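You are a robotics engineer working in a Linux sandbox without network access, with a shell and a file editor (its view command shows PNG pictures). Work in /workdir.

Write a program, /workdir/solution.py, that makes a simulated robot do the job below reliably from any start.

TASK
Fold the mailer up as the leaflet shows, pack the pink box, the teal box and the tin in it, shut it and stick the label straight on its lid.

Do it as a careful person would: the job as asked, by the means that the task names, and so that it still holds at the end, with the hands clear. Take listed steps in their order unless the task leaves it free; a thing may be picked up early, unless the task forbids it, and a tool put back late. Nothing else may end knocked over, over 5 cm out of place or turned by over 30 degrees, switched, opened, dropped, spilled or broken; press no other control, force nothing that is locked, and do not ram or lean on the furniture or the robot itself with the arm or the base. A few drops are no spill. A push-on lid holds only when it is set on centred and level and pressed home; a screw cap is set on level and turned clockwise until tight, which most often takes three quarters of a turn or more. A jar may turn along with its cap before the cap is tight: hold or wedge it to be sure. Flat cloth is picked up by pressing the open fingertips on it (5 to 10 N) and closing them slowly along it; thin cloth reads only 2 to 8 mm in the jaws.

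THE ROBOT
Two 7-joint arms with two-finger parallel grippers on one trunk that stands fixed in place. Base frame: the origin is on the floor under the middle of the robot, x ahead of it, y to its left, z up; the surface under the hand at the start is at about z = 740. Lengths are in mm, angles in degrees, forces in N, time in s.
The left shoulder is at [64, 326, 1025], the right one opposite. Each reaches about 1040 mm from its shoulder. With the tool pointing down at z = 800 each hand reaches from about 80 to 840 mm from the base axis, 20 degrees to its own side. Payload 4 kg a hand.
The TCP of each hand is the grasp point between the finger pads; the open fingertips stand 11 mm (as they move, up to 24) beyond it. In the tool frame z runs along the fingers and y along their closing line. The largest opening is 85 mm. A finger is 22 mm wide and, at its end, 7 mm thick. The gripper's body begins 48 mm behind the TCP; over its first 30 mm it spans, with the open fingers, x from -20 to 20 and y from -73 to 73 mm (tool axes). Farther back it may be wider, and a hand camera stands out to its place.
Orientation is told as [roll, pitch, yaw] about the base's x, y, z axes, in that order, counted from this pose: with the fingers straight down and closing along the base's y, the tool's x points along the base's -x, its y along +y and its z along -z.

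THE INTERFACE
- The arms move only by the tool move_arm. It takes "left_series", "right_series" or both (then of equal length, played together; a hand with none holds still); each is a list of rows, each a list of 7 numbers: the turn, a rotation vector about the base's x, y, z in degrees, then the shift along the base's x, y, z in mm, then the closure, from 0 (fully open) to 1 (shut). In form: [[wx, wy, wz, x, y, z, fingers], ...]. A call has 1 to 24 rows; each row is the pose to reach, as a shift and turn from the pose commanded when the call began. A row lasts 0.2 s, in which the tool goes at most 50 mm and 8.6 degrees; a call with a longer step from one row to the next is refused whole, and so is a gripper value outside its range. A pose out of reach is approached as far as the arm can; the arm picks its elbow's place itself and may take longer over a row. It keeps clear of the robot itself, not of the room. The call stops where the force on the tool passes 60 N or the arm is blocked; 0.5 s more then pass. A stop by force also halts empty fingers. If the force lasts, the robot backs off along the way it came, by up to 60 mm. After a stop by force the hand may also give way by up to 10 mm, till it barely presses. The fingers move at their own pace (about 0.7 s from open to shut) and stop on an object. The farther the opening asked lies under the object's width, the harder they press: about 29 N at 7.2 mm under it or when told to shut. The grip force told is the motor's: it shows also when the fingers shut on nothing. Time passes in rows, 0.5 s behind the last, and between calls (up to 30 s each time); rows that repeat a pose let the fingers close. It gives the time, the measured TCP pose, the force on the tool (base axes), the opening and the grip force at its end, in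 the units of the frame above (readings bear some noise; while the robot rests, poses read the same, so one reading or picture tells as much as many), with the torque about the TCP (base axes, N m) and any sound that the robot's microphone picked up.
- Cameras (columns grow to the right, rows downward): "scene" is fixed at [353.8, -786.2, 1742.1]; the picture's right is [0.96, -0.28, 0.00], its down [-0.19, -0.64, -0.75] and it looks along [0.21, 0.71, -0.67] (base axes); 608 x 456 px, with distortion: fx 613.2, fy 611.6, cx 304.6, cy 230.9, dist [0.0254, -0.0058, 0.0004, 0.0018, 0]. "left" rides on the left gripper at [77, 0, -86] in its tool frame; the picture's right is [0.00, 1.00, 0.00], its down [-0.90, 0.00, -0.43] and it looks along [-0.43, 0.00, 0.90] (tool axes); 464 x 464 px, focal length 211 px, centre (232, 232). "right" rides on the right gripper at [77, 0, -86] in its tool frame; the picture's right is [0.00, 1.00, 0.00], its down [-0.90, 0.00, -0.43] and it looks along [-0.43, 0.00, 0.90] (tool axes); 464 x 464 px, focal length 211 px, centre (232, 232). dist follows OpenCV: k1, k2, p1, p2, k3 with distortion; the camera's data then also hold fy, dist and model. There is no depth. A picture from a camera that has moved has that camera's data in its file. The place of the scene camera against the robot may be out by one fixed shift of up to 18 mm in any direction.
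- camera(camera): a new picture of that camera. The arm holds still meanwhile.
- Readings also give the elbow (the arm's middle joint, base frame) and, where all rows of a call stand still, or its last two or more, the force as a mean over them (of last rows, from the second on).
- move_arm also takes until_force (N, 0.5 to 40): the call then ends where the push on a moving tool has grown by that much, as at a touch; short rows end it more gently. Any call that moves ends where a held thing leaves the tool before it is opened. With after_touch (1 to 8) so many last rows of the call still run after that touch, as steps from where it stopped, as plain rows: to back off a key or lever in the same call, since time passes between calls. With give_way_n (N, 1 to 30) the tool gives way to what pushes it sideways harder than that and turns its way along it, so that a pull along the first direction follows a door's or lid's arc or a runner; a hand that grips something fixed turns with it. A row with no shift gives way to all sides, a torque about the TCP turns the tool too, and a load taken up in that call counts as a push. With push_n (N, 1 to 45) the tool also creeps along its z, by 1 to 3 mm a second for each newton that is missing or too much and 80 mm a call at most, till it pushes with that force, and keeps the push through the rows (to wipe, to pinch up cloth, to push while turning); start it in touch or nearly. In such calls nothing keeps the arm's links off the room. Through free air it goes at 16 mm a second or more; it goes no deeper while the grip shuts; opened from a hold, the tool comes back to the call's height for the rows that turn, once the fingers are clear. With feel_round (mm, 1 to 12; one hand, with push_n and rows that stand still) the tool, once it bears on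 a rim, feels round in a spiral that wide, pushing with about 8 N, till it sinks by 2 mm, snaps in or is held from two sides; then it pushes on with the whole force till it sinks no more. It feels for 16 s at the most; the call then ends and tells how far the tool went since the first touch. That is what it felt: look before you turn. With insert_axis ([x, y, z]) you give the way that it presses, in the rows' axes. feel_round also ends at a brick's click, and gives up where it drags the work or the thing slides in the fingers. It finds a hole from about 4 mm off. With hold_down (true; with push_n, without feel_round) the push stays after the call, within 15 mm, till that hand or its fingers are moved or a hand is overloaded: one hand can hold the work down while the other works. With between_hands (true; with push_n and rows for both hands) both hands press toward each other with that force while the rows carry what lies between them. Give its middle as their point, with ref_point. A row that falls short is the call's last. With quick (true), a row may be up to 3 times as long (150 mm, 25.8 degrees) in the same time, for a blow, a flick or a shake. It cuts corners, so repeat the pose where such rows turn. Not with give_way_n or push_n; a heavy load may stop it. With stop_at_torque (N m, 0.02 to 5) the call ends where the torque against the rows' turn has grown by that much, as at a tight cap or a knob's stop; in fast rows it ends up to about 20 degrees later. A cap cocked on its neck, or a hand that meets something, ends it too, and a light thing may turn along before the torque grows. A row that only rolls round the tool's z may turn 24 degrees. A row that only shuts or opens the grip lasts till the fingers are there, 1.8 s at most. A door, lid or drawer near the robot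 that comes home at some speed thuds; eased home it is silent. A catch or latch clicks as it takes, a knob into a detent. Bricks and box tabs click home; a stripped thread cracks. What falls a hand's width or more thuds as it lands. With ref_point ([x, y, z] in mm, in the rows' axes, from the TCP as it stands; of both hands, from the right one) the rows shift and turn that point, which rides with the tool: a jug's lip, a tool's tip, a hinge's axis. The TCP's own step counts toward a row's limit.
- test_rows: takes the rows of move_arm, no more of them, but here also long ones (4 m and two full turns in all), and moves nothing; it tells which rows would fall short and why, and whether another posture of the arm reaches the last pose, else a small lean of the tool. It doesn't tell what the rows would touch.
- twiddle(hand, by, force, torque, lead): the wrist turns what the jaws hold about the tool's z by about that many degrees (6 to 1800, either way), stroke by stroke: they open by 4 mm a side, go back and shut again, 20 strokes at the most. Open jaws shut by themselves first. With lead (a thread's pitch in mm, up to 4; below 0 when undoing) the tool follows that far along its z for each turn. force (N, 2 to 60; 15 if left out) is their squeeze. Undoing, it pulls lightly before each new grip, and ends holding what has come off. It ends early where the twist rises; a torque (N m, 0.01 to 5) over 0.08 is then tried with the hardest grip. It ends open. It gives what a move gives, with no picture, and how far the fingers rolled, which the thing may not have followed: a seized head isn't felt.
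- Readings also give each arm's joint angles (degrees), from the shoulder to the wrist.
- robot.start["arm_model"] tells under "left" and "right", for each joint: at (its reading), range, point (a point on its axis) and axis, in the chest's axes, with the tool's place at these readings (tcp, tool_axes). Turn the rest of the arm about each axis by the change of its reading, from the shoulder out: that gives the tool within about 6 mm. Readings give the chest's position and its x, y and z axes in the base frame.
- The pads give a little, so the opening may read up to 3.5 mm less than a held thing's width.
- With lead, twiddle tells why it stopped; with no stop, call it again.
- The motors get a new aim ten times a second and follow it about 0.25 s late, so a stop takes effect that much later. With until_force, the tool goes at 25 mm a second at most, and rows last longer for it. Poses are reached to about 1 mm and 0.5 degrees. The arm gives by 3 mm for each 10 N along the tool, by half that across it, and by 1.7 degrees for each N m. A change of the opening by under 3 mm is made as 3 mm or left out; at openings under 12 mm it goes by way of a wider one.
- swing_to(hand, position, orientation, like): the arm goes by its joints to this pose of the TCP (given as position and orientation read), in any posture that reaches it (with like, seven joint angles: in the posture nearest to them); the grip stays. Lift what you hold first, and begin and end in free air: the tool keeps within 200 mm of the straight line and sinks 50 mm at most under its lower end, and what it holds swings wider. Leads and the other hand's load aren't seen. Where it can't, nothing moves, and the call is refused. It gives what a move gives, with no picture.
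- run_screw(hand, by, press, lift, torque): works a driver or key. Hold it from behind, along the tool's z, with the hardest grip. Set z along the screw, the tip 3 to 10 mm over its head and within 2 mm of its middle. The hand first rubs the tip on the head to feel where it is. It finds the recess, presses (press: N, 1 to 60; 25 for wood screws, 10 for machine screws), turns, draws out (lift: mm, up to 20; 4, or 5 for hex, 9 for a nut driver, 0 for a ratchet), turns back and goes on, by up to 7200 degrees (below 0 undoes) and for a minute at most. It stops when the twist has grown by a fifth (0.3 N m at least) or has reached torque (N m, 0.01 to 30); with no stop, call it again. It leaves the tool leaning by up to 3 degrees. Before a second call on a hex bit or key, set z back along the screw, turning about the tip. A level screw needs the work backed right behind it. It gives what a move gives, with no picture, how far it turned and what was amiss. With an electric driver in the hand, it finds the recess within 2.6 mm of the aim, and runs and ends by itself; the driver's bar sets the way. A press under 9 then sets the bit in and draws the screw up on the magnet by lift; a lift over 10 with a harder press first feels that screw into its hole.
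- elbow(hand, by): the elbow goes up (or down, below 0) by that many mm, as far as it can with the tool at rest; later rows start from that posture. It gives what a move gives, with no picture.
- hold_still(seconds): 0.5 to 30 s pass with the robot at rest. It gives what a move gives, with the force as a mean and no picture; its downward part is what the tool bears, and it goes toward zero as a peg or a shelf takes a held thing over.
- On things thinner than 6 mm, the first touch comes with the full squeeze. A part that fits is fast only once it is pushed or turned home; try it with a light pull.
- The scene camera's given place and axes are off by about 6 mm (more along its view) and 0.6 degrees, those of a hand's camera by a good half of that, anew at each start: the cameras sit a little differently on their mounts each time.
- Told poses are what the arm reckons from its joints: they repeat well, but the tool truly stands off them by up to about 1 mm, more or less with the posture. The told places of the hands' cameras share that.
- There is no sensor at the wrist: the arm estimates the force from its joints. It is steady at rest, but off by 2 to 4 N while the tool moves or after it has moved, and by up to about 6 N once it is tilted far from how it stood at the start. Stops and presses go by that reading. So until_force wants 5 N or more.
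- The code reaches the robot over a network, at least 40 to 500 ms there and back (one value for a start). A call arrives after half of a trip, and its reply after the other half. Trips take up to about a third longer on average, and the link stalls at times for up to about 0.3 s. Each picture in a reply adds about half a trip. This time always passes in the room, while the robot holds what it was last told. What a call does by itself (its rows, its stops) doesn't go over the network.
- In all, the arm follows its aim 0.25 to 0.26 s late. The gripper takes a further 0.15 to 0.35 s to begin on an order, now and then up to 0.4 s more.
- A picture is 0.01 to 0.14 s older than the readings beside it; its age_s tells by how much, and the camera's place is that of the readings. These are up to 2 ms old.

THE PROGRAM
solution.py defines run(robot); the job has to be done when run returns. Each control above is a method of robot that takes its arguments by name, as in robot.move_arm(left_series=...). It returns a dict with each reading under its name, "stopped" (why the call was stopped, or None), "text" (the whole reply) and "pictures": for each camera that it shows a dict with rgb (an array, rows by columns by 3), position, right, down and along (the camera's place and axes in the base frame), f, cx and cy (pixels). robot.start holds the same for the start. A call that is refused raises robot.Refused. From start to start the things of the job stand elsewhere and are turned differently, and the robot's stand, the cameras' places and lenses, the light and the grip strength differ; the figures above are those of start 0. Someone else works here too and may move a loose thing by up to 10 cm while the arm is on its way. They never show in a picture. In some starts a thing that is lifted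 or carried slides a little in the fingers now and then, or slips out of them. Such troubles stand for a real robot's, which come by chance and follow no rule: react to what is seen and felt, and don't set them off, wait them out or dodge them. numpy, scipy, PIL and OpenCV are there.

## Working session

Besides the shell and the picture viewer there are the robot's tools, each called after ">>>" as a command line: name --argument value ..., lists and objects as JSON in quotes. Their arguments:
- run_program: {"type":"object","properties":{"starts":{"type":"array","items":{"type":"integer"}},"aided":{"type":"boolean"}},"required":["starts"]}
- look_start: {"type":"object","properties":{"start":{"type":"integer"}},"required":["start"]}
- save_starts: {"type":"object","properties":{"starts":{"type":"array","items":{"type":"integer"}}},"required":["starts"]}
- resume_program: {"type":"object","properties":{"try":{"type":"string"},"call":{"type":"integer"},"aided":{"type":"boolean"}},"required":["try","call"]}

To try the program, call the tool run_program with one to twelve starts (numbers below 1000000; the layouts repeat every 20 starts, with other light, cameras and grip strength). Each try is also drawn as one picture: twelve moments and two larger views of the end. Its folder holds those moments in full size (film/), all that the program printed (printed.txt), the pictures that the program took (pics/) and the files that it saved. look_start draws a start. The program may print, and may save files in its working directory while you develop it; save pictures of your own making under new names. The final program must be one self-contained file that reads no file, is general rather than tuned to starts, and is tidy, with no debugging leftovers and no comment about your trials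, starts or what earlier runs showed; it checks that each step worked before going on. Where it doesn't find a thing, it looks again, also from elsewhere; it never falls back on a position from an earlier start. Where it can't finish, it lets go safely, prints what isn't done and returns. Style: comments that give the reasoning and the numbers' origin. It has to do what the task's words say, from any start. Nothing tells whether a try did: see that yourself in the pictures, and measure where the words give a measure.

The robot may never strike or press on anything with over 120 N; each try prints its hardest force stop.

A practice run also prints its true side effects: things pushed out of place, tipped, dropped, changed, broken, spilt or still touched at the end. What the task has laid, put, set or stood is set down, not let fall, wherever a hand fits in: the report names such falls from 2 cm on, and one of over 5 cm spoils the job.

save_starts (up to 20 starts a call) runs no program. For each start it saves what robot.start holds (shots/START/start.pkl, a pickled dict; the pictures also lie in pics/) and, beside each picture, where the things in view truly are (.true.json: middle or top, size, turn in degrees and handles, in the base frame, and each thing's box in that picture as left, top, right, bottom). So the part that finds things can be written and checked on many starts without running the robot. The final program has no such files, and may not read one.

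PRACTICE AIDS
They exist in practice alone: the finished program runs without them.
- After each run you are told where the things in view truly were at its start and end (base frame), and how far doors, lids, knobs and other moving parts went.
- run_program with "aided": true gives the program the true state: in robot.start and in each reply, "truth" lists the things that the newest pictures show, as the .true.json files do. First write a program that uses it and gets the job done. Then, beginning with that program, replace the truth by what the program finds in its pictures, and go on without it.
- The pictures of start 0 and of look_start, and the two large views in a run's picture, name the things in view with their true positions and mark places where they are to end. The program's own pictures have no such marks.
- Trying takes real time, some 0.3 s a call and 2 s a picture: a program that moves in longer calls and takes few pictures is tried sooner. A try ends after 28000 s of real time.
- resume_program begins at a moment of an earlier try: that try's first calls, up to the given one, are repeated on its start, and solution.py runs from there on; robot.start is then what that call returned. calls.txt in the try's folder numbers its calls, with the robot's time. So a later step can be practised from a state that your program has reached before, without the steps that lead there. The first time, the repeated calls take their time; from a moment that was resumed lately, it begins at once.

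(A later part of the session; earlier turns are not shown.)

```bash
cd /workdir && ls && wc -l lib0.py kin0.py vis0.py && cat lib0.py
```

```text
L.py
exp
kin0.py
lib0.py
mont.py
pics
runs
shots
solution.py
start0
v
vis0.py
  417 lib0.py
   44 kin0.py
   28 vis0.py
  489 total
import numpy as np, cv2, time
from scipy.spatial.transform import Rotation as Rot, Slerp
np.set_printoptions(precision=1, suppress=True, linewidth=200)
R0 = np.diag([-1.0, 1.0, -1.0])
def rpy2R(o): return Rot.from_euler('xyz', o, degrees=True).as_matrix() @ R0
def R2rpy(R): return Rot.from_matrix(R @ R0.T).as_euler('xyz', degrees=True)
def rot(axis, deg):
    a=np.asarray(axis,float); return Rot.from_rotvec(a/np.linalg.norm(a)*np.radians(deg)).as_matrix()
def Rz(d): return rot([0,0,1],d)
def unit(v): v=np.asarray(v,float); return v/np.linalg.norm(v)
def V(*a): return np.array(a,float)
CAMP=V(77,0,-86); CAMR=np.array([[0,1,0],[-0.9035,0,-0.4286],[-0.4286,0,0.9035]]).T  # columns right, down, along in tool
class Bot:
    def __init__(s, robot):
        s.r=robot; s.last=robot.start; s.cmd={}; s.g={}
        for h in ('left','right'):
            s.sync(h); s.g[h]=float(np.clip(1-s.last[h+'_finger_gap']/85,0,1))
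    def pose(s,h): return np.array(s.last[h+'_position'],float), rpy2R(s.last[h+'_orientation'])
    def sync(s,h): s.cmd[h]=s.pose(h)
    def force(s,h): return np.array(s.last[h+'_contact_force'])
    def plan(s,h,wps,step=45,astep=8):
        p,R=s.cmd[h]; g=s.g[h]; out=[]
        for w in wps:
            p1=p if w[0] is None else np.asarray(w[0],float); R1=R if len(w)<2 or w[1] is None else w[1]; g1=g if len(w)<3 or w[2] is None else w[2]
            rv=Rot.from_matrix(R1@R.T).as_rotvec()
            n=max(1,int(np.ceil(max(np.linalg.norm(p1-p)/step,np.degrees(np.linalg.norm(rv))/astep)-1e-6)))
            for k in range(1,n+1):
                out.append((p+(p1-p)*k/n, Rot.from_rotvec(rv*k/n).as_matrix()@R, g1))
            p,R,g=p1,R1,g1
        return out
    def play(s,paths,**kw):
        n=max(len(v) for v in paths.values())
        paths={h:v+[v[-1]]*(n-len(v)) for h,v in paths.items()}
        for i in range(0,n,24):
            a={}
            for h,v in paths.items():
                p0,R0_=s.cmd[h]
                a[h+'_series']=[[*map(float,np.degrees(Rot.from_matrix(R@R0_.T).as_rotvec())),*map(float,p-p0),float(g)] for p,R,g in v[i:i+24]]
            s.last=s.r.move_arm(**a,**kw)
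            for h,v in paths.items():
                p,R,g=v[i:i+24][-1]; s.cmd[h]=(p,R); s.g[h]=g
            s.notes()
            if 'out of reach' in s.last['text']:
                for h in paths:
                    if h+' hand out of reach' in s.last['text']: s.sync(h)
            if s.last['stopped']:
                for h in paths: s.sync(h)
                if 'left the tool' in s.last['stopped'] and not kw.get('until_force'):
                    row=int(s.last['stopped'].split('row ')[1].split()[0])
                    return s.play({h:s.plan(h,v[i+row-1:]) for h,v in paths.items()},**kw)
                break
        return s.last
    def notes(s):
        for l in s.last['text'].split('\n'):
            if not l.startswith(('t:','left_','right_','chest','left joints','right joints','stops so far')): print('  NOTE',l[:260])
    def go(s,h,*wps,step=45,astep=8,**kw): return s.play({h:s.plan(h,wps,step,astep)},**kw)
    def go2(s,l,r,step=45,astep=8,**kw): return s.play({'left':s.plan('left',l,step,astep),'right':s.plan('right',r,step,astep)},**kw)
    def swing(s,h,p,R,like=None):
        kw={} if like is None else dict(like=[float(x) for x in like])
        s.last=s.r.swing_to(hand=h,position=[float(x) for x in p],orientation=[float(x) for x in R2rpy(R)],**kw); s.sync(h)
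    def pic(s,c):
        r=s.r.camera(camera=c); s.rep=r; return r['pictures'][c]
    def show(s,tag,hs=('left','right')):
        L=s.last
        print(tag,'t',L['t'],' | '.join(f"{h} p{np.array(L[h+'_position'])} o{np.array(L[h+'_orientation'])} F{np.array(L[h+'_contact_force'])} gap {L[h+'_finger_gap']} j{np.array(L[h+'_joint angles']).round(0)}" for h in hs))
def campose(eye,target,up=(0,0,1)):
    al=unit(np.asarray(target,float)-eye); rt=unit(np.cross(al,up)); dn=np.cross(al,rt)
    R=np.c_[rt,dn,al]@CAMR.T
    R=Rot.from_matrix(R).as_matrix()
    return np.asarray(eye,float)-R@CAMP, R
def tool(z,x):
    z=unit(z); x=np.asarray(x,float); x=unit(x-(x@z)*z); return np.c_[x,np.cross(z,x),z]
def S(d): return np.sin(np.radians(d))
def C(d): return np.cos(np.radians(d))
def tipz(g):
    # fingertip beyond TCP: parallelogram link of 57 mm
    gap=85*(1-g); return np.sqrt(57.15**2-(gap/2-5.5)**2)-32.7
class Frame:
    def __init__(s,o,yaw): s.o=np.asarray(o,float); s.yaw=yaw; s.R=Rz(yaw)
    def p(s,*v): return s.o+s.R@(V(*v) if len(v)==3 else np.asarray(v[0],float))
    def inv(s,p): return s.R.T@(np.asarray(p,float)-s.o)
    def tip(s,t,Rm,g=1.0,off=(0,0,0)):
        R=s.R@Rm; return (s.p(t)-R@(V(0,0,tipz(g))+np.asarray(off,float)),R,g)
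def truth(b,rep=None):
    return {t['name']:t for t in (rep or b.last)['truth']}
SH={'mailer front wall':'FW','mailer back wall':'BW','mailer lid':'LID','mailer tuck flap':'TK'}
for sd,c in (('left','l'),('right','r')):
    for n,k in (('front ear','FE'),('back ear','BE'),('outer wall','OW'),('wall top','WT'),('inner wall','IW'),('lid wing','WG')): SH[f'mailer {sd} {n}']=c+k
def st(b,tag,M=None,hs=('left','right')):
    T=truth(b) if 'truth' in b.last else {}
    s=f"{tag} t{b.last['t']:.0f} "
    if 'mailer' in T: m=T['mailer']; s+=f"M{[int(x) for x in m['centre']]},{m['yaw']:.0f},{m['tilt']:.0f} "
    s+=' '.join(f"{SH[n]}={T[n]['now']:.0f}" for n in SH if n in T and abs(T[n]['now'])>=0.5)
    for h in hs:
        p,R=b.pose(h); t=p+R@V(0,0,tipz(1-b.last[h+'_finger_gap']/85))
        F=b.force(h)
        if M: t=M.inv(t); F=M.R.T@F
        s+=f" |{h[0]} {t} F{F.round(0)}"
    for k in b.last:
        if 'sound' in k or 'heard' in k: s+=f' {k}:{b.last[k]}'
    print(s)
def trueM(b):
    m=truth(b)['mailer']; return Frame([m['centre'][0],m['centre'][1],740],m['yaw'])
HAND={1:'right',-1:'left'}
def pinchR(d,a,phi,camside=1):
    # tool z runs against d, leaning by phi toward a; camera on the upper side (away from a) if camside=1
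    d=unit(d); a=unit(a)
    return tool(-(d*C(phi)+a*S(phi)), camside*(d*S(phi)-a*C(phi)))
def FWpinch(M,s,th,x=40,r=18,phi=40,g=1.0,dz=0,dn=0):
    d=V(0,-C(th),S(th)); n=V(0,S(th),C(th))
    return M.tip(V(s*x,-49.5,1.5+dz)+d*r+n*dn,pinchR(d,V(s,0,0),phi),g)
def holdR(s,lean=45): return tool([-s*S(lean),0,-C(lean)],[-s,0,0])
def hold(M,s,x,y,press,g=0.12,lean=45): return M.tip((s*x,y,3+11*S(lean)-press),holdR(s,lean),g)
def wait(n): return [(None,)]*n
def arc(f,a0,a1,step=6): return [f(a) for a in np.linspace(a0,a1,max(1,int(np.ceil(abs(a1-a0)/step)))+1)[1:]]
SHOULDER={'left':V(62,330),'right':V(62,-330)}
def split(h,p,R):
    z=R[:,2]; ax=np.cross([0,0,-1],z); n=np.linalg.norm(ax)
    tl=ax/n*np.arctan2(n,-z[2]) if n>1e-9 else np.zeros(3)
    x=Rot.from_rotvec(-tl).as_matrix()@R[:,0]
    w=(p-310*z)[:2]-SHOULDER[h]; az=np.degrees(np.arctan2(w[1],w[0]))
    psi=np.degrees(np.arctan2(x[1],x[0]))
    return tl,az+(psi-az+180)%360-180
def join(tl,psi): return Rot.from_rotvec(tl).as_matrix()@tool([0,0,-1],[C(psi),S(psi),0])
def turnpath(h,a,w):
    t0,y0=split(h,a[0],a[1]); t1,y1=split(h,w[0],w[1])
    n=max(1,int(np.ceil((abs(y1-y0)+np.degrees(np.linalg.norm(t1-t0)))/24)))
    return [(a[0]+(w[0]-a[0])*k/n,join(t0+(t1-t0)*k/n,y0+(y1-y0)*k/n),w[2]) for k in range(1,n+1)]
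def travel(b,h,w,z=860,back=0):
    # rise, cross over, come down along the tool
    p,R=b.cmd[h]; pre=w[0]-w[1][:,2]*back
    a=(V(p[0],p[1],max(p[2],z)),R,b.g[h]); c=(V(pre[0],pre[1],max(pre[2],z)),w[1],w[2])
    return [a]+turnpath(h,a,c)+[(pre,w[1],w[2]),w]

def flift(b,h,M,P,n,L,pen,amax,g=0.4,tilt=7,cam=1,trace=(),off_=True):
    n=unit(n); RR=tool(-n*S(tilt)+V(0,0,-C(tilt)),cam*np.cross([0,0,-1],n))
    sg=np.sign(RR[:,1]@n); off=(0,sg*85*(1-g)/2,0); z0=7*S(tilt)
    T=lambda u,z: M.tip(V(*P)+n*u+V(0,0,z),RR,g,off)
    A=lambda a:T((L-pen)*C(a)-L,z0-1+(L-pen)*S(a)+3*min(1,a/10))
    b.go(h,*travel(b,h,T(8,8),z=830))
    b.go(h,T(7,z0-1),T(-pen,z0-1),step=3); st(b,'push',M)
    a0=0
    for a in list(trace)+[amax]:
        b.go(h,*arc(A,a0,a,5)); a0=a; st(b,' arc%d'%a,M,[h])
    if off_: b.go(h,T(-L+L*C(amax)+5,L+15),step=10); st(b,' off',M,[])
def wallpinch(M,hinge,u,a,th,x,r,phi,g,dn=0,cam=1):
    # hinge: point on the crease; u: flat direction of the flap; a: along the crease toward the hand's side
    u=V(*u); a=V(*a); d=u*C(th)+V(0,0,S(th)); n=-u*S(th)+V(0,0,C(th))
    return M.tip(V(*hinge)+a*x+d*r+n*dn,pinchR(d,a,phi,cam),g)
def FWp(M,s,th,x,r,phi,g=1,dz=0,**k): return wallpinch(M,(0,-49.5,1.5+dz),(0,-1,0),(s,0,0),th,x,r,phi,g,**k)
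def home(b):
    swingn(b,'left',(V(480,260,950),tool([0,0,-1],[0,-1,0])))
    swingn(b,'right',(V(480,-200,950),tool([0,0,-1],[0,1,0])))
def IWp(M,s,th,y=0,r=26,phi=0,g=1,cam=1,dz=0): return wallpinch(M,(s*149.3,0,1.5+dz),(s,0,0),(0,-1,0),th,-y,r,phi,g,cam=cam)
def wallaxes(f,th):
    # f=-1 front wall, +1 back wall: returns hinge point, direction up the wall, inner normal
    return V(0,f*49.5,1.5),V(0,f*C(th),S(th)),V(0,-f*S(th),C(th))
def earp(M,s,f,th,be,e,r,phi,g=1,dz=0,dx=0):
    H,d,n=wallaxes(f,th); E=V(s,0,0)*C(be)+n*S(be)
    return M.tip(H+V(s*(90+dx),0,dz)+E*e+d*r,pinchR(d,E,phi),g)
def grab_floor(b,s,M,x,y,press=15):
    h=HAND[s]
    b.go(h,*travel(b,h,hold(M,s,x,y,-10),z=830))
    b.go(h,hold(M,s,x,y,press),step=6)
def leave_floor(b,s,M,x,y):
    b.go(HAND[s],hold(M,s,x,y,-15),hold(M,s,x+130,y,-130))

def lerp(f,a,b,step=6):
    a=V(*a); b=V(*b); n=max(1,int(np.ceil(np.abs(b-a).max()/step)))
    return [f(*(a+(b-a)*k/n)) for k in range(1,n+1)]
def BWp(M,s,th,x,r,phi,g=1,dy=0,dz=0,**k): return wallpinch(M,(0,49.5+dy,1.5+dz),(0,1,0),(s,0,0),th,x,r,phi,g,**k)
def vhold(M,s,x,y,z,lean=8): return M.tip((x,y,3+11*S(lean)+z),tool([-s*S(lean),0,-C(lean)],[s,0,0]),1)
def vgrab(b,s,M,x,y,press=9):
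    h=HAND[s]
    b.go(h,*travel(b,h,vhold(M,s,x,y,10),z=860))
    b.go(h,vhold(M,s,x,y,-press),step=6)
def vleave(b,s,M,x,y):
    b.go(HAND[s],vhold(M,s,x,y,70),vhold(M,s,x+s*170,y-60,150))
def Wp(M,s,f,th,x,r,phi,g=1,dz=0,**k): return wallpinch(M,(0,f*49.5,1.5+dz),(0,f,0),(s,0,0),th,x,r,phi,g,**k)
def raise_wall(b,M,f,lift=True):
    s=-1; h='left'; hy=-15 if f>0 else 5
    vgrab(b,1,M,45,hy); st(b,'hold',M,['right'])
    if lift: flift(b,h,M,(-133,f*69,0),(-1,0,0),43,5,80,cam=f)
    P=lambda th,be,**k:earp(M,s,f,th,be,17,21,68,**k)
    b.go(h,*travel(b,h,P(0,80,g=0.1,dx=4),z=810,back=35)); b.show('',[h])
    b.go(h,P(0,80),*wait(3)); st(b,'pinch',M,[h]); print(b.last[h+'_finger_gap'])
    K=[(0,80),(5,65),(35,45),(65,20),(85,0),(85,-12),(85,0)]
    b.go(h,*sum((lerp(P,a,c) for a,c in zip(K,K[1:])),[])); st(b,'up',M,[h]); b.show('',[h])
    F=lambda th,**k:Wp(M,s,f,th,84,27,50,**k)
    b.go(h,P(85,0,g=0.85),*wait(3),F(85,g=0.85,dn=3),step=10,astep=5)
    b.go(h,F(85),*wait(3)); st(b,'regrip',M,[h]); print(b.last[h+'_finger_gap'])
    vleave(b,1,M,45,hy)
    b.go(h,*arc(lambda a:F(a,dz=-2),85,134)); st(b,'over',M,[h]); b.show('',[h])
    b.go(h,*wait(10),*arc(F,134,78)); st(b,'back',M,[h])
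    w=F(78,g=0.7)
    b.go(h,w,*wait(4),(w[0]-w[1][:,2]*70,w[1],0.7),step=15); b.pic('scene'); st(b,'off',M,[])
def park(b,h,x=(1,0,0),force=False):
    s=1 if h=='left' else -1; w=(V(470,s*270,980),tool([0,0,-1],x),b.g[h])
    p,R=b.cmd[h]
    b.go(h,(V(p[0],p[1],max(p[2],900)),),(w[0],))
    swingn(b,h,w)
def ears(b,M,s,th=(73,70)):
    h=HAND[s]; R=holdR(s,35)
    for f,t in ((-1,th[0]),(1,th[1])):
        def P(be,off=12,z=22): 
            u=27*C(be)+off*S(be); v=27*S(be)-off*C(be)
            return M.tip((s*(90+u),f*(53-v),z),R,1)
        w=P(0,32)
        b.go(h,*travel(b,h,w,z=830,back=60)); 
        b.go(h,P(0),*arc(P,0,140,10)); st(b,'ear',M,[h])
        w=P(50); b.go(h,*arc(P,140,50,15),(w[0]-w[1][:,2]*80,),step=20); st(b,' off',M,[])
def rollpose(M,s,u,z,lam,w=34,y=-4,tilt=15):
    # (u,z): lower edge of the inner finger's pad
    R=rot([1,0,0],tilt)@tool([-s*S(lam),0,-C(lam)],[0,1,0]); g=1-w/85
    sg=np.sign(-s*R[0,1])
    return M.tip((s*u,y,z+11*S(tilt)),R,g,(0,sg*w/2,0))
def owpush(b,M,s,th0=33):
    h=HAND[s]; R=holdR(s,35)
    P=lambda u,z=38:M.tip((s*(u+9),0,z-6),R,1)
    b.go(h,*travel(b,h,P(195,42),z=860))
    b.go(h,P(130,42),P(87,42),step=10); st(b,'owpush',M,[h])
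    b.go(h,P(140,45),P(200,110),step=20); st(b,' off',M,[])
def owlift(b,M,s):
    h=HAND[s]; n=V(s,0,0); tilt=7; g=0.4
    RR=tool(-n*S(tilt)+V(0,0,-C(tilt)),-s*np.cross([0,0,-1],n))
    sg=np.sign(RR[:,1]@n); off=(0,sg*85*(1-g)/2,0); z0=7*S(tilt)
    T=lambda u,z: M.tip(V(s*(93.5+u),-24,z),RR,g,off)
    r=lambda a:np.interp(a,[0,70,90],[96,96,84])
    A=lambda a:T(r(a)*C(a),z0-1+r(a)*S(a)+3*min(1,a/10))
    b.go(h,*travel(b,h,T(109,8),z=830))
    b.go(h,T(108,z0-1),T(96,z0-1),step=3)
    b.go(h,*arc(A,0,80,5)); st(b,'80',M,[h])
    b.go(h,*arc(A,80,106,5)); st(b,'106',M,[h])
    b.go(h,T(0,90),T(0,125),step=10); st(b,'off',M,[])
def presspose(M,s,u,y,z,w,tau,lean=10):
    R=rot([1,0,0],tau)@tool([-s*S(lean),0,-C(lean)],[s,0,0])
    return M.tip((s*u,y,z),R,1-w/85)
def pushpose(M,f,th,down,x=30,r=37,back=0):
    R=tool([0,-f*S(8),-C(8)],[0,f,0])
    return M.tip((x,f*(49.5+r*C(th)+1.5*S(th)+back),1.5+r*S(th)-1.5*C(th)-down),R,1,(-11,0,0))
def raise_wall2(b,M,f,lift=True,holds=(2,)):
    s=-1; h='left'; hy=-18 if f>0 else -10
    vgrab(b,1,M,45,hy); st(b,'hold',M,['right'])
    if lift: flift(b,h,M,(-133,f*69,0),(-1,0,0),43,5,80,cam=f)
    P=lambda th,be,**k:earp(M,s,f,th,be,17,21,68,**k)
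    b.go(h,*travel(b,h,P(0,80,g=0.1,dx=4),z=810,back=35))
    b.go(h,P(0,80),*wait(3)); st(b,'pinch',M,[h]); print(b.last[h+'_finger_gap'])
    K=[(0,80),(5,65),(35,45),(65,20),(85,0)]
    b.go(h,*sum((lerp(P,a,c) for a,c in zip(K,K[1:])),[])); st(b,'up',M,[h])
    w=pushpose(M,f,90,-45,x=200,back=40)
    a=vhold(M,1,45,hy,70); c=vhold(M,1,215,-25,100)
    b.go('right',a,c,*turnpath('right',c,w))
    b.go(h,*arc(lambda a:P(a,0,dz=-1),85,124)); st(b,'over',M,[h])
    Q=lambda *a,**k:pushpose(M,f,*a,**k)
    b.go('right',Q(124,-40,back=25),Q(124,-6)); b.go('right',Q(124,4),step=4); st(b,'touch',M)
    w=P(124,0,g=0.85)
    b.go(h,w,*wait(3),(w[0]-w[1][:,2]*60+V(0,0,10),w[1],0.85),step=15); st(b,'letgo',M,['right'])
    D=lambda a:Q(a,np.interp(a,[100,124,132,150,161],[2,4,5,10,13]))
    b.go('right',*arc(D,124,161,3)); st(b,'down',M,['right'])
    for k,t in enumerate(holds):
        if k: b.go('right',*arc(D,90,161,4))
        b.last=b.r.hold_still(seconds=t); st(b,'held',M,['right'])
        b.go('right',*arc(D,161,80,4)); st(b,'rest',M,[])
    b.go('right',Q(80,-40,back=40),Q(80,-80,x=200,back=40)); b.pic('scene'); st(b,'off',M,[])
def pushpose(M,f,th,down=0,x=-30,r=37,back=0,side=8):
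    R=tool([-S(side),-f*S(8),-C(side)],[0,f,0])
    return M.tip((x,f*(49.5+r*C(th)+1.5*S(th)+back),1.5+r*S(th)-1.5*C(th)-down),R,1,(-11,0,0))
def raise_wall2(b,M,f,lift=True,holds=(2,)):
    s=-1; h='left'; hy=-18 if f>0 else -16
    vgrab(b,1,M,45,hy); st(b,'hold',M,['right'])
    if lift: flift(b,h,M,(-133,f*69,0),(-1,0,0),43,5,80,cam=f)
    P=lambda th,be,**k:earp(M,s,f,th,be,17,21,68,**k)
    b.go(h,*travel(b,h,P(0,80,g=0.1,dx=4),z=810,back=35))
    b.go(h,P(0,80),*wait(3)); st(b,'pinch',M,[h]); print(b.last[h+'_finger_gap'])
    K=[(0,80),(5,65),(35,45),(65,20),(85,0)]
    b.go(h,*sum((lerp(P,a,c) for a,c in zip(K,K[1:])),[])); st(b,'up',M,[h])
    Q=lambda *a,**k:pushpose(M,f,*a,**k)
    w=Q(58,-10,x=170,r=165,back=25,side=30) if f>0 else Q(60,-50,x=100,r=42,back=25)
    a=vhold(M,1,45,hy,70); c=vhold(M,1,215,-25,120)
    b.go('right',a,c,*turnpath('right',c,w))
    b.go(h,*arc(lambda a:P(a,0,dz=-1),85,124)); st(b,'over',M,[h])
    w=P(69,0,g=0.8)
    b.go(h,*arc(lambda a:P(a,0),124,69),w,*wait(3),(w[0]-w[1][:,2]*60+V(0,0,10),w[1],0.8),step=15); st(b,'letgo',M,[])
    c=vhold(M,-1,-175,0,50,12)
    b.go(h,*turnpath(h,b.cmd[h],c),vhold(M,-1,-162,0,8,12)); b.go(h,vhold(M,-1,-162,0,-15,12),step=6); st(b,'hold',M,[h])
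    if f>0:
        b.go('right',Q(58,x=20,r=165,back=25,side=30))
        b.go('right',*arc(lambda a:Q(a,x=20,r=165,side=30),58,130,5)); st(b,'swept',M,['right'])
        b.go('right',*lerp(lambda a,r,x,sd:Q(a,0,x=x,r=r,side=sd),(130,165,20,30),(132,37,-30,8),10)); st(b,'slid',M,['right'])
    else:
        b.go('right',Q(60,-30,r=42,back=25),Q(60,r=42,back=25))
        b.go('right',*arc(lambda a:Q(a,r=np.interp(a,[90,130],[42,37])),60,132,5)); st(b,'swept',M,['right'])
    D=lambda a:Q(a,np.interp(a,[100,124,132,150,161],[1,2,3,10,13]))
    b.go('right',*arc(D,132,161,3)); st(b,'down',M,['right'])
    for k,t in enumerate(holds):
        if k: b.go('right',*arc(D,90,161,4))
        b.last=b.r.hold_still(seconds=t); st(b,'held',M,['right'])
        b.go('right',*arc(D,161,80,4)); st(b,'rest',M,[])
    b.go('right',Q(80,-40,back=40),Q(80,-80,x=200,back=40)); b.go(h,vhold(M,-1,-175,0,70,12)); b.pic('scene'); st(b,'off',M,[])
def leanR(s,out,front,x=(0,-1,0)):
    # tool whose top leans to side s by out and to the front by front
    return rot([1,0,0],front)@tool([-s*S(out),0,-C(out)],x)
def fhold(M,s,z,x=55,y=-3,out=12,front=6): return M.tip((s*x,y,3+2+z),leanR(s,out,front),1)
def fgrab(b,M,s,press=13,**k):
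    h=HAND[s]; b.go(h,*travel(b,h,fhold(M,s,10,**k),z=860,back=70)); b.go(h,fhold(M,s,-press,**k),step=6); st(b,'hold',M,[h])
def bwpush(M,th,down=0,x=-30,r=43,back=0,side=8,lean=8):
    R=leanR(1,side,-lean,(0,1,0))
    return M.tip((x,49.5+r*C(th)+1.5*S(th)+back,1.5+r*S(th)-1.5*C(th)-down),R,1,(-11,0,0))
def fwpush(M,th,down=0,x=45,r=42,back=0):
    R=leanR(1,8,12,(1,0,0))
    return M.tip((x,-(49.5+r*C(th)+1.5*S(th)+back+7),1.5+r*S(th)-1.5*C(th)-down+1),R,1)
def raise_wall2(b,M,f,lift=True,hold=6):
    s=-1; h='left'; hy=-20
    vgrab(b,1,M,45,hy); st(b,'hold',M,['right'])
    if lift: flift(b,h,M,(-133,f*69,0),(-1,0,0),43,5,80,cam=f)
    P=lambda th,be,**k:earp(M,s,f,th,be,17,21,68,**k)
    b.go(h,*travel(b,h,P(0,80,g=0.1,dx=4),z=810,back=35))
    b.go(h,P(0,80),*wait(3))
    K=[(0,80),(5,65),(35,45),(65,20),(85,0)]
    b.go(h,*sum((lerp(P,a,c) for a,c in zip(K,K[1:])),[]))
    Q=(lambda *a,**k:bwpush(M,*a,**k)) if f>0 else (lambda *a,**k:fwpush(M,*a,**k))
    w=Q(60,-10,x=190,r=172,back=25,side=35,lean=0) if f>0 else Q(60,-60,x=150,back=25)
    a=vhold(M,1,45,hy,70); c=vhold(M,1,215,-35,120)
    b.go('right',a,c,*turnpath('right',c,w))
    b.go(h,*arc(lambda a:P(a,0,dz=-1),85,124),*wait(10))
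    w=P(72,0,g=0.8)
    b.go(h,*arc(lambda a:P(a,0),124,72),w,*wait(3),(w[0]-w[1][:,2]*60+V(0,0,10),w[1],0.8),step=15); st(b,'letgo',M,[])
    if f>0:
        c=vhold(M,-1,-175,0,50,12)
        b.go(h,*turnpath(h,b.cmd[h],c),vhold(M,-1,-162,0,8,12)); b.go(h,vhold(M,-1,-162,0,-15,12),step=6); st(b,'hold',M,[h])
        b.go('right',Q(60,x=40,r=172,back=25,side=35,lean=0))
        b.go('right',*arc(lambda a:Q(a,x=40,r=172,side=35,lean=0),60,130,5)); st(b,'swept',M,['right'])
        b.go('right',*lerp(lambda a,r,x,sd,l:Q(a,0,x=x,r=r,side=sd,lean=l),(130,172,40,35,0),(132,43,-30,8,8),10)); st(b,'slid',M,['right'])
    else:
        fgrab(b,M,-1,x=35,y=18,out=20,front=12)
        b.go('right',Q(60,-30,back=25),Q(60,back=25))
        b.go('right',*arc(Q,60,132,5)); st(b,'swept',M,['right'])
    D=lambda a:Q(a,np.interp(a,[100,124,132,150,161],[1,2,3,9,12]))
    b.go('right',*arc(D,132,163,3)); st(b,'down',M,['right'])
    b.last=b.r.hold_still(seconds=hold); st(b,'held',M,['right'])
    b.go('right',*arc(D,163,80,4))
    b.go('right',Q(80,-40,back=40),Q(80,-80,x=200,back=40)); p,R=b.cmd[h]; b.go(h,(p-R[:,2]*80,)); b.pic('scene'); st(b,'off',M,[])
def ears2(b,M,s,hold=3):
    h=HAND[s]
    for f in (1,-1):
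        def P(be,e,back=0):
            fr=np.interp(be,[0,80],[0,18]) if f>0 else 0
            cu=90+e*C(be)+1.5*S(be); cv=e*S(be)-1.5*C(be)-back
            v=cv+np.interp(be,[70,110],[-11,11])
            return M.tip((s*(cu+5.4),f*(49.5-v),13),leanR(s,40,fr),1)
        E=lambda be:P(be,np.interp(be,[0,70,90,110,150],[30,33,27,25,32]))
        b.go(h,*travel(b,h,P(0,26,38),z=830,back=70))
        b.go(h,E(0),*arc(E,0,152,8),step=10); st(b,'ear',M,[h])
        b.last=b.r.hold_still(seconds=hold)
        w=E(55); b.go(h,*arc(E,152,55,10),(w[0]-w[1][:,2]*80,),step=20); st(b,' off',M,[])
def owlift(b,M,s):
    h=HAND[s]; tilt=7; g=0.4; RR=leanR(s,tilt,0)
    off=(0,np.sign(RR[0,1]*s)*85*(1-g)/2,0); z0=7*S(tilt)
    T=lambda u,z: M.tip(V(s*(93.5+u),-24,z),RR,g,off)
    r=lambda a:np.interp(a,[0,70,90],[96,96,84])
    A=lambda a:T(r(a)*C(a),z0-1+r(a)*S(a)+3*min(1,a/10))
    b.go(h,*travel(b,h,T(109,8),z=830))
    b.go(h,T(108,z0-1),T(96,z0-1),step=3)
    b.go(h,*arc(A,0,45,5)); st(b,'45',M,[h])
    b.go(h,*arc(A,45,92,5)); st(b,'92',M,[h])
    b.go(h,T(15,90),T(15,125),step=10); st(b,'off',M,[])
def rollpose(M,s,u,z,lam,w=58,y=-2,tilt=5):
    R=leanR(s,lam,tilt); g=1-w/85
    return M.tip((s*u,y,z+11*S(tilt)),R,g,(0,np.sign(-s*R[0,1])*w/2,0))
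def roll(b,M,s):
    h=HAND[s]; P=lambda *a,**k:rollpose(M,s,*a,**k)
    b.go(h,*travel(b,h,P(200,46,25),z=870))
    E=lambda th,r=92:(93.4+r*C(th)+1.5*S(th)+6.3,1.5+r*S(th)-1.5*C(th)-3,25)
    b.go(h,*[P(*E(t)) for t in (33,42,52,62,72,82,90)],step=8); st(b,'90',M,[h])
    for q in (((80,88,25),(64,77,25)),((57,67,22),(57,56,18)),((58,46,12),(60,36,6),(61,23,0))):
        b.go(h,*[P(*k) for k in q],step=6,astep=4); st(b,str(q[-1]),M,[h])
    for w in (40,26,0):
        b.go(h,(None,None,1-w/85),*wait(3)); st(b,'w%d'%w,M,[h]); print(b.last[h+'_finger_gap'],b.last[h+'_grasp_force'])
    b.pic(h)
    b.go(h,(None,None,0.6),*wait(4),P(73,90,0,w=34)); b.pic(h);  st(b,'off',M,[h])
def click(b,M,s):
    h=HAND[s]; T=lambda z,u=90:M.tip((s*u,0,z),leanR(s,0,6),1)
    b.go(h,T(90),*wait(3),T(60)); b.go(h,T(44),*wait(2),step=3); st(b,'click',M,[h]); b.go(h,T(90))
def wingp(M,s,ga,w=20,g=1,phi=55,y0=50.5,back=0):
    E=V(s*C(ga),-S(ga),0); R=pinchR(E,V(0,0,1),phi,-1)
    p,R_,g=M.tip(V(s*82,y0,106)+E*w,R,g); return (p-R_[:,2]*back,R_,g)
def wings(b,M,gmax=130,hold=3):
    for s in (-1,1):
        h=HAND[s]; b.go(h,*travel(b,h,wingp(M,s,0,g=0.6),z=950,back=50))
    b.go2([wingp(M,-1,0)]+wait(4),[wingp(M,1,0)]+wait(4)); st(b,'pinched',M); print(b.last['left_finger_gap'],b.last['right_finger_gap'])
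    P=lambda a:wingp(M,1,a)
    b.go('right',*arc(P,0,gmax),*wait(5*hold)); st(b,'rwing',M,['right']); b.go('right',*arc(P,gmax,66))
    P=lambda a:wingp(M,-1,a)
    b.go('left',*arc(P,0,gmax),*wait(5*hold)); st(b,'lwing',M,['left']); b.go('left',*arc(P,gmax,62))
    b.go('right',wingp(M,1,66,g=0.8),*wait(3),wingp(M,1,66,g=0.8,back=70)); st(b,'roff',M,[])
def tuckp(M,y,z,w=50,lam=5):
    R=leanR(1,25,-lam,(1,0,0)); return M.tip((25,y,z+4),R,1-w/85,(0,np.sign(-R[1,1])*w/2,0))
def tuck(b,M,hold=20):
    h='right'; P=lambda *a,**k:tuckp(M,*a,**k)
    b.go(h,*travel(b,h,P(75,179),z=970))
    b.go(h,P(60,179),P(43,175.5),P(30,164),step=5); st(b,'t60',M)
    b.go(h,P(22,147),P(21,128),P(24.5,118,lam=0),step=5); st(b,'t140',M)
    b.go(h,(None,None,0.7),*wait(3),(None,None,1),*wait(4)); st(b,'tshut',M); print(b.last['right_finger_gap'])
    b.last=b.r.hold_still(seconds=hold)
    b.go(h,(None,None,0),*wait(5),P(5,122,w=85,lam=0),P(5,200,w=85,lam=0),step=15); st(b,'toff',M,[])
def shut(b,M):
    h='left'
    b.go(h,wingp(M,-1,62,g=0.8),*wait(3),wingp(M,-1,62,g=0.8,back=70)); park(b,h)
    b.go(h,*travel(b,h,M.tip((-20,-52,26),leanR(-1,0,40),0.1,(-11,0,0)),z=900,back=50)); st(b,'stop',M,[h])
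    h='right'
    P=lambda a,back=0,l=78:M.tip((20,49.5-l*C(a)+1.5*S(a)+back,50.6+l*S(a)+1.5*C(a)+4),leanR(1,20,-12,(0,1,0)),1,(-11,0,0))
    b.go(h,*travel(b,h,P(90,25),z=970)); a0=90
    for a in (60,40,28,20,10,0,-6):
        b.go(h,*arc(P,a0,a,4)); a0=a; st(b,'a%d'%a,M,[h])
        if a in (28,): b.pic('left')
    b.go(h,*wait(10)); b.go(h,P(15),P(60,-20),step=5); b.pic('scene'); st(b,'off',M,[])
    b.last=b.r.hold_still(seconds=20); b.pic('left'); st(b,'later',M,[])
```

```bash
cd /workdir && cat kin0.py vis0.py && for e in 24 26 28; do echo "--- e$e"; cat exp/e$e.py; done
```

```text
class Arm:
    def __init__(s,start,h):
        m=start['arm_model'][h]; s.h=h
        s.at=np.array(m['at']); s.lo,s.hi=np.array(m['range']).T
        c=np.array(start['chest position']); A=np.array(start['chest axes']).T
        s.pt=np.array(m['point'])@A.T+c; s.ax=np.array(m['axis'])@A.T; s.ax/=np.linalg.norm(s.ax,axis=1)[:,None]
        s.tcp=A@np.array(m['tcp'])+c; s.R=Rot.from_matrix(A@np.array(m['tool_axes']).T).as_matrix()
        s.K=[np.array([[0,-a[2],a[1]],[a[2],0,-a[0]],[-a[1],a[0],0]]) for a in s.ax]; s.K2=[k@k for k in s.K]
    def fk(s,q):
        R=np.eye(3); t=np.zeros(3); P=np.zeros((7,3)); A=np.zeros((7,3)); d=np.radians(np.asarray(q)-s.at)
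        for i in range(7):
            P[i]=R@s.pt[i]+t; A[i]=R@s.ax[i]
            Ri=np.eye(3)+np.sin(d[i])*s.K[i]+(1-np.cos(d[i]))*s.K2[i]
            t=t+R@(s.pt[i]-Ri@s.pt[i]); R=R@Ri
        return R@s.tcp+t,R@s.R,P,A
    def ik(s,q,p,R,it=30,clip=True):
        q=np.array(q,float)
        for _ in range(it):
            p0,R_,P,A=s.fk(q)
            e=np.r_[(p-p0)/300,cv2.Rodrigues(R@R_.T)[0].ravel()]
            if np.abs(e).max()<2e-4: break
            J=np.vstack([np.cross(A,p0-P).T/300,A.T])
            dq=J.T@np.linalg.solve(J@J.T+1e-3*np.eye(6),e)
            q+=np.degrees(dq*min(1,0.4/np.abs(dq).max()))
            if clip: q=np.clip(q,s.lo,s.hi)
        return q,np.abs(e).max()
    def margin(s,q): return np.minimum(q-s.lo,s.hi-q)
    def postures(s,p,R,n=60,seed=0):
        rng=np.random.default_rng(seed); out=[]
        for _ in range(n):
            q,e=s.ik(rng.uniform(s.lo,s.hi)*0.8,p,R,40)
            if e<1e-3: out.append(q)
        return out
def natural(A,p,R,flip=False):
    best=None
    for j7 in (-120,0,120):
        for j5,j6 in (((0,50),) if not flip else ((120,-50),(-120,-50))):
            q,e=A.ik([0,45,0,80,j5,j6,j7],p,R,40)
            if e<1e-3 and (best is None or A.margin(q).min()>A.margin(best).min()): best=q
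    return best
def swingn(b,h,w,like=None,flip=False):
    A=Arm(b.r.start,h)
    q=natural(A,w[0],w[1],flip) if like is None else like
    b.swing(h,w[0],w[1],q); print('swing',h,None if q is None else np.round(q),np.round(b.last[h+'_joint angles']))
import json, numpy as np, cv2
from PIL import Image
def load(path):
    c=json.load(open(path+'.json'))
    for k in ('position','right','down','along'): c[k]=np.array(c[k],float)
    c['rgb']=np.array(Image.open(path+'.png').convert('RGB'))
    return c
def ray(c,u,v):
    x=(u-c['cx'])/c['f']; y=(v-c['cy'])/c.get('fy',c['f'])
    d=c['along']+x*c['right']+y*c['down']; return d/np.linalg.norm(d)
def hit(c,u,v,z):
    d=ray(c,u,v); return c['position']+d*(z-c['position'][2])/d[2]
def tri(obs):
    A=np.zeros((3,3)); b=np.zeros(3)
    for c,u,v in obs:
        d=ray(c,u,v); M=np.eye(3)-np.outer(d,d); A+=M; b+=M@c['position']
    return np.linalg.solve(A,b)
def proj(c,P):
    d=np.asarray(P,float)-c['position']; z=d@c['along']; x=d@c['right']/z; y=d@c['down']/z
    if 'dist' in c:
        k1,k2,p1,p2,k3=c['dist']; r2=x*x+y*y; f=1+k1*r2+k2*r2*r2+k3*r2**3
        x,y=x*f+2*p1*x*y+p2*(r2+2*x*x), y*f+p1*(r2+2*y*y)+2*p2*x*y
    return np.stack([c['cx']+c['f']*x,c['cy']+c.get('fy',c['f'])*y],-1),z
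def warp(c,o,ex,ey,w,h):
    X,Y=np.meshgrid(np.arange(w),np.arange(h))
    P=np.asarray(o,float)+X[...,None]*np.asarray(ex,float)+Y[...,None]*np.asarray(ey,float)
    uv,z=proj(c,P)
    return cv2.remap(c['rgb'],uv[...,0].astype(np.float32),uv[...,1].astype(np.float32),cv2.INTER_CUBIC)
--- e24
def run(robot):
    b=Bot(robot); b.pic('scene'); M=Frame([630,-2,740],-86)
    vgrab(b,1,M,45,0); st(b,'hold',M,['right'])
    flift(b,'left',M,(-133,69,0),(-1,0,0),43,5,80,cam=1)
    def P(be,e=17,**k):
        w=earp(M,-1,1,0,be,e,22,90,**k); return w
    b.go('left',*travel(b,'left',P(80,g=0.1,dx=4),z=810,back=35)); b.show('',['left'])
    b.go('left',P(80),*wait(3)); st(b,'pinch',M,['left'])
    vleave(b,1,M,45,0)
    M=Frame([555,0,740],-90)
    b.go('left',P(80),step=15); st(b,'dragged',M,['left'])
    b.go('left',*arc(P,80,55),P(55,g=0.8),*wait(3),P(55,e=70,g=0.8)); b.pic('scene'); st(b,'left',M,['left'])
    raise_wall2(b,trueM(b),1,False)
    park(b,'left'); park(b,'right'); b.pic('scene')
    raise_wall2(b,trueM(b),-1)
    park(b,'left'); park(b,'right'); b.pic('scene'); st(b,'end',M,[])
--- e26
def run(robot):
    b=Bot(robot); b.pic('scene'); M=trueM(b)
    raise_wall2(b,M,1,False)
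    park(b,'left'); park(b,'right'); b.pic('scene')
    raise_wall2(b,trueM(b),-1)
    park(b,'left'); park(b,'right'); b.pic('scene'); M=trueM(b); st(b,'walls',M,[])
    fgrab(b,M,1); ears2(b,M,-1); owlift(b,M,-1); roll(b,M,-1)
--- e28
def run(robot):
    b=Bot(robot); b.pic('scene'); M=trueM(b)
    park(b,'left')
    fgrab(b,M,-1); ears2(b,M,1); owlift(b,M,1); roll(b,M,1); click(b,M,1)
    p,R=b.cmd['left']; b.go('left',(p-R[:,2]*90,)); park(b,'left'); park(b,'right'); b.pic('scene'); M=trueM(b); st(b,'box',M,[])
    wings(b,M); tuck(b,M); shut(b,M)
```

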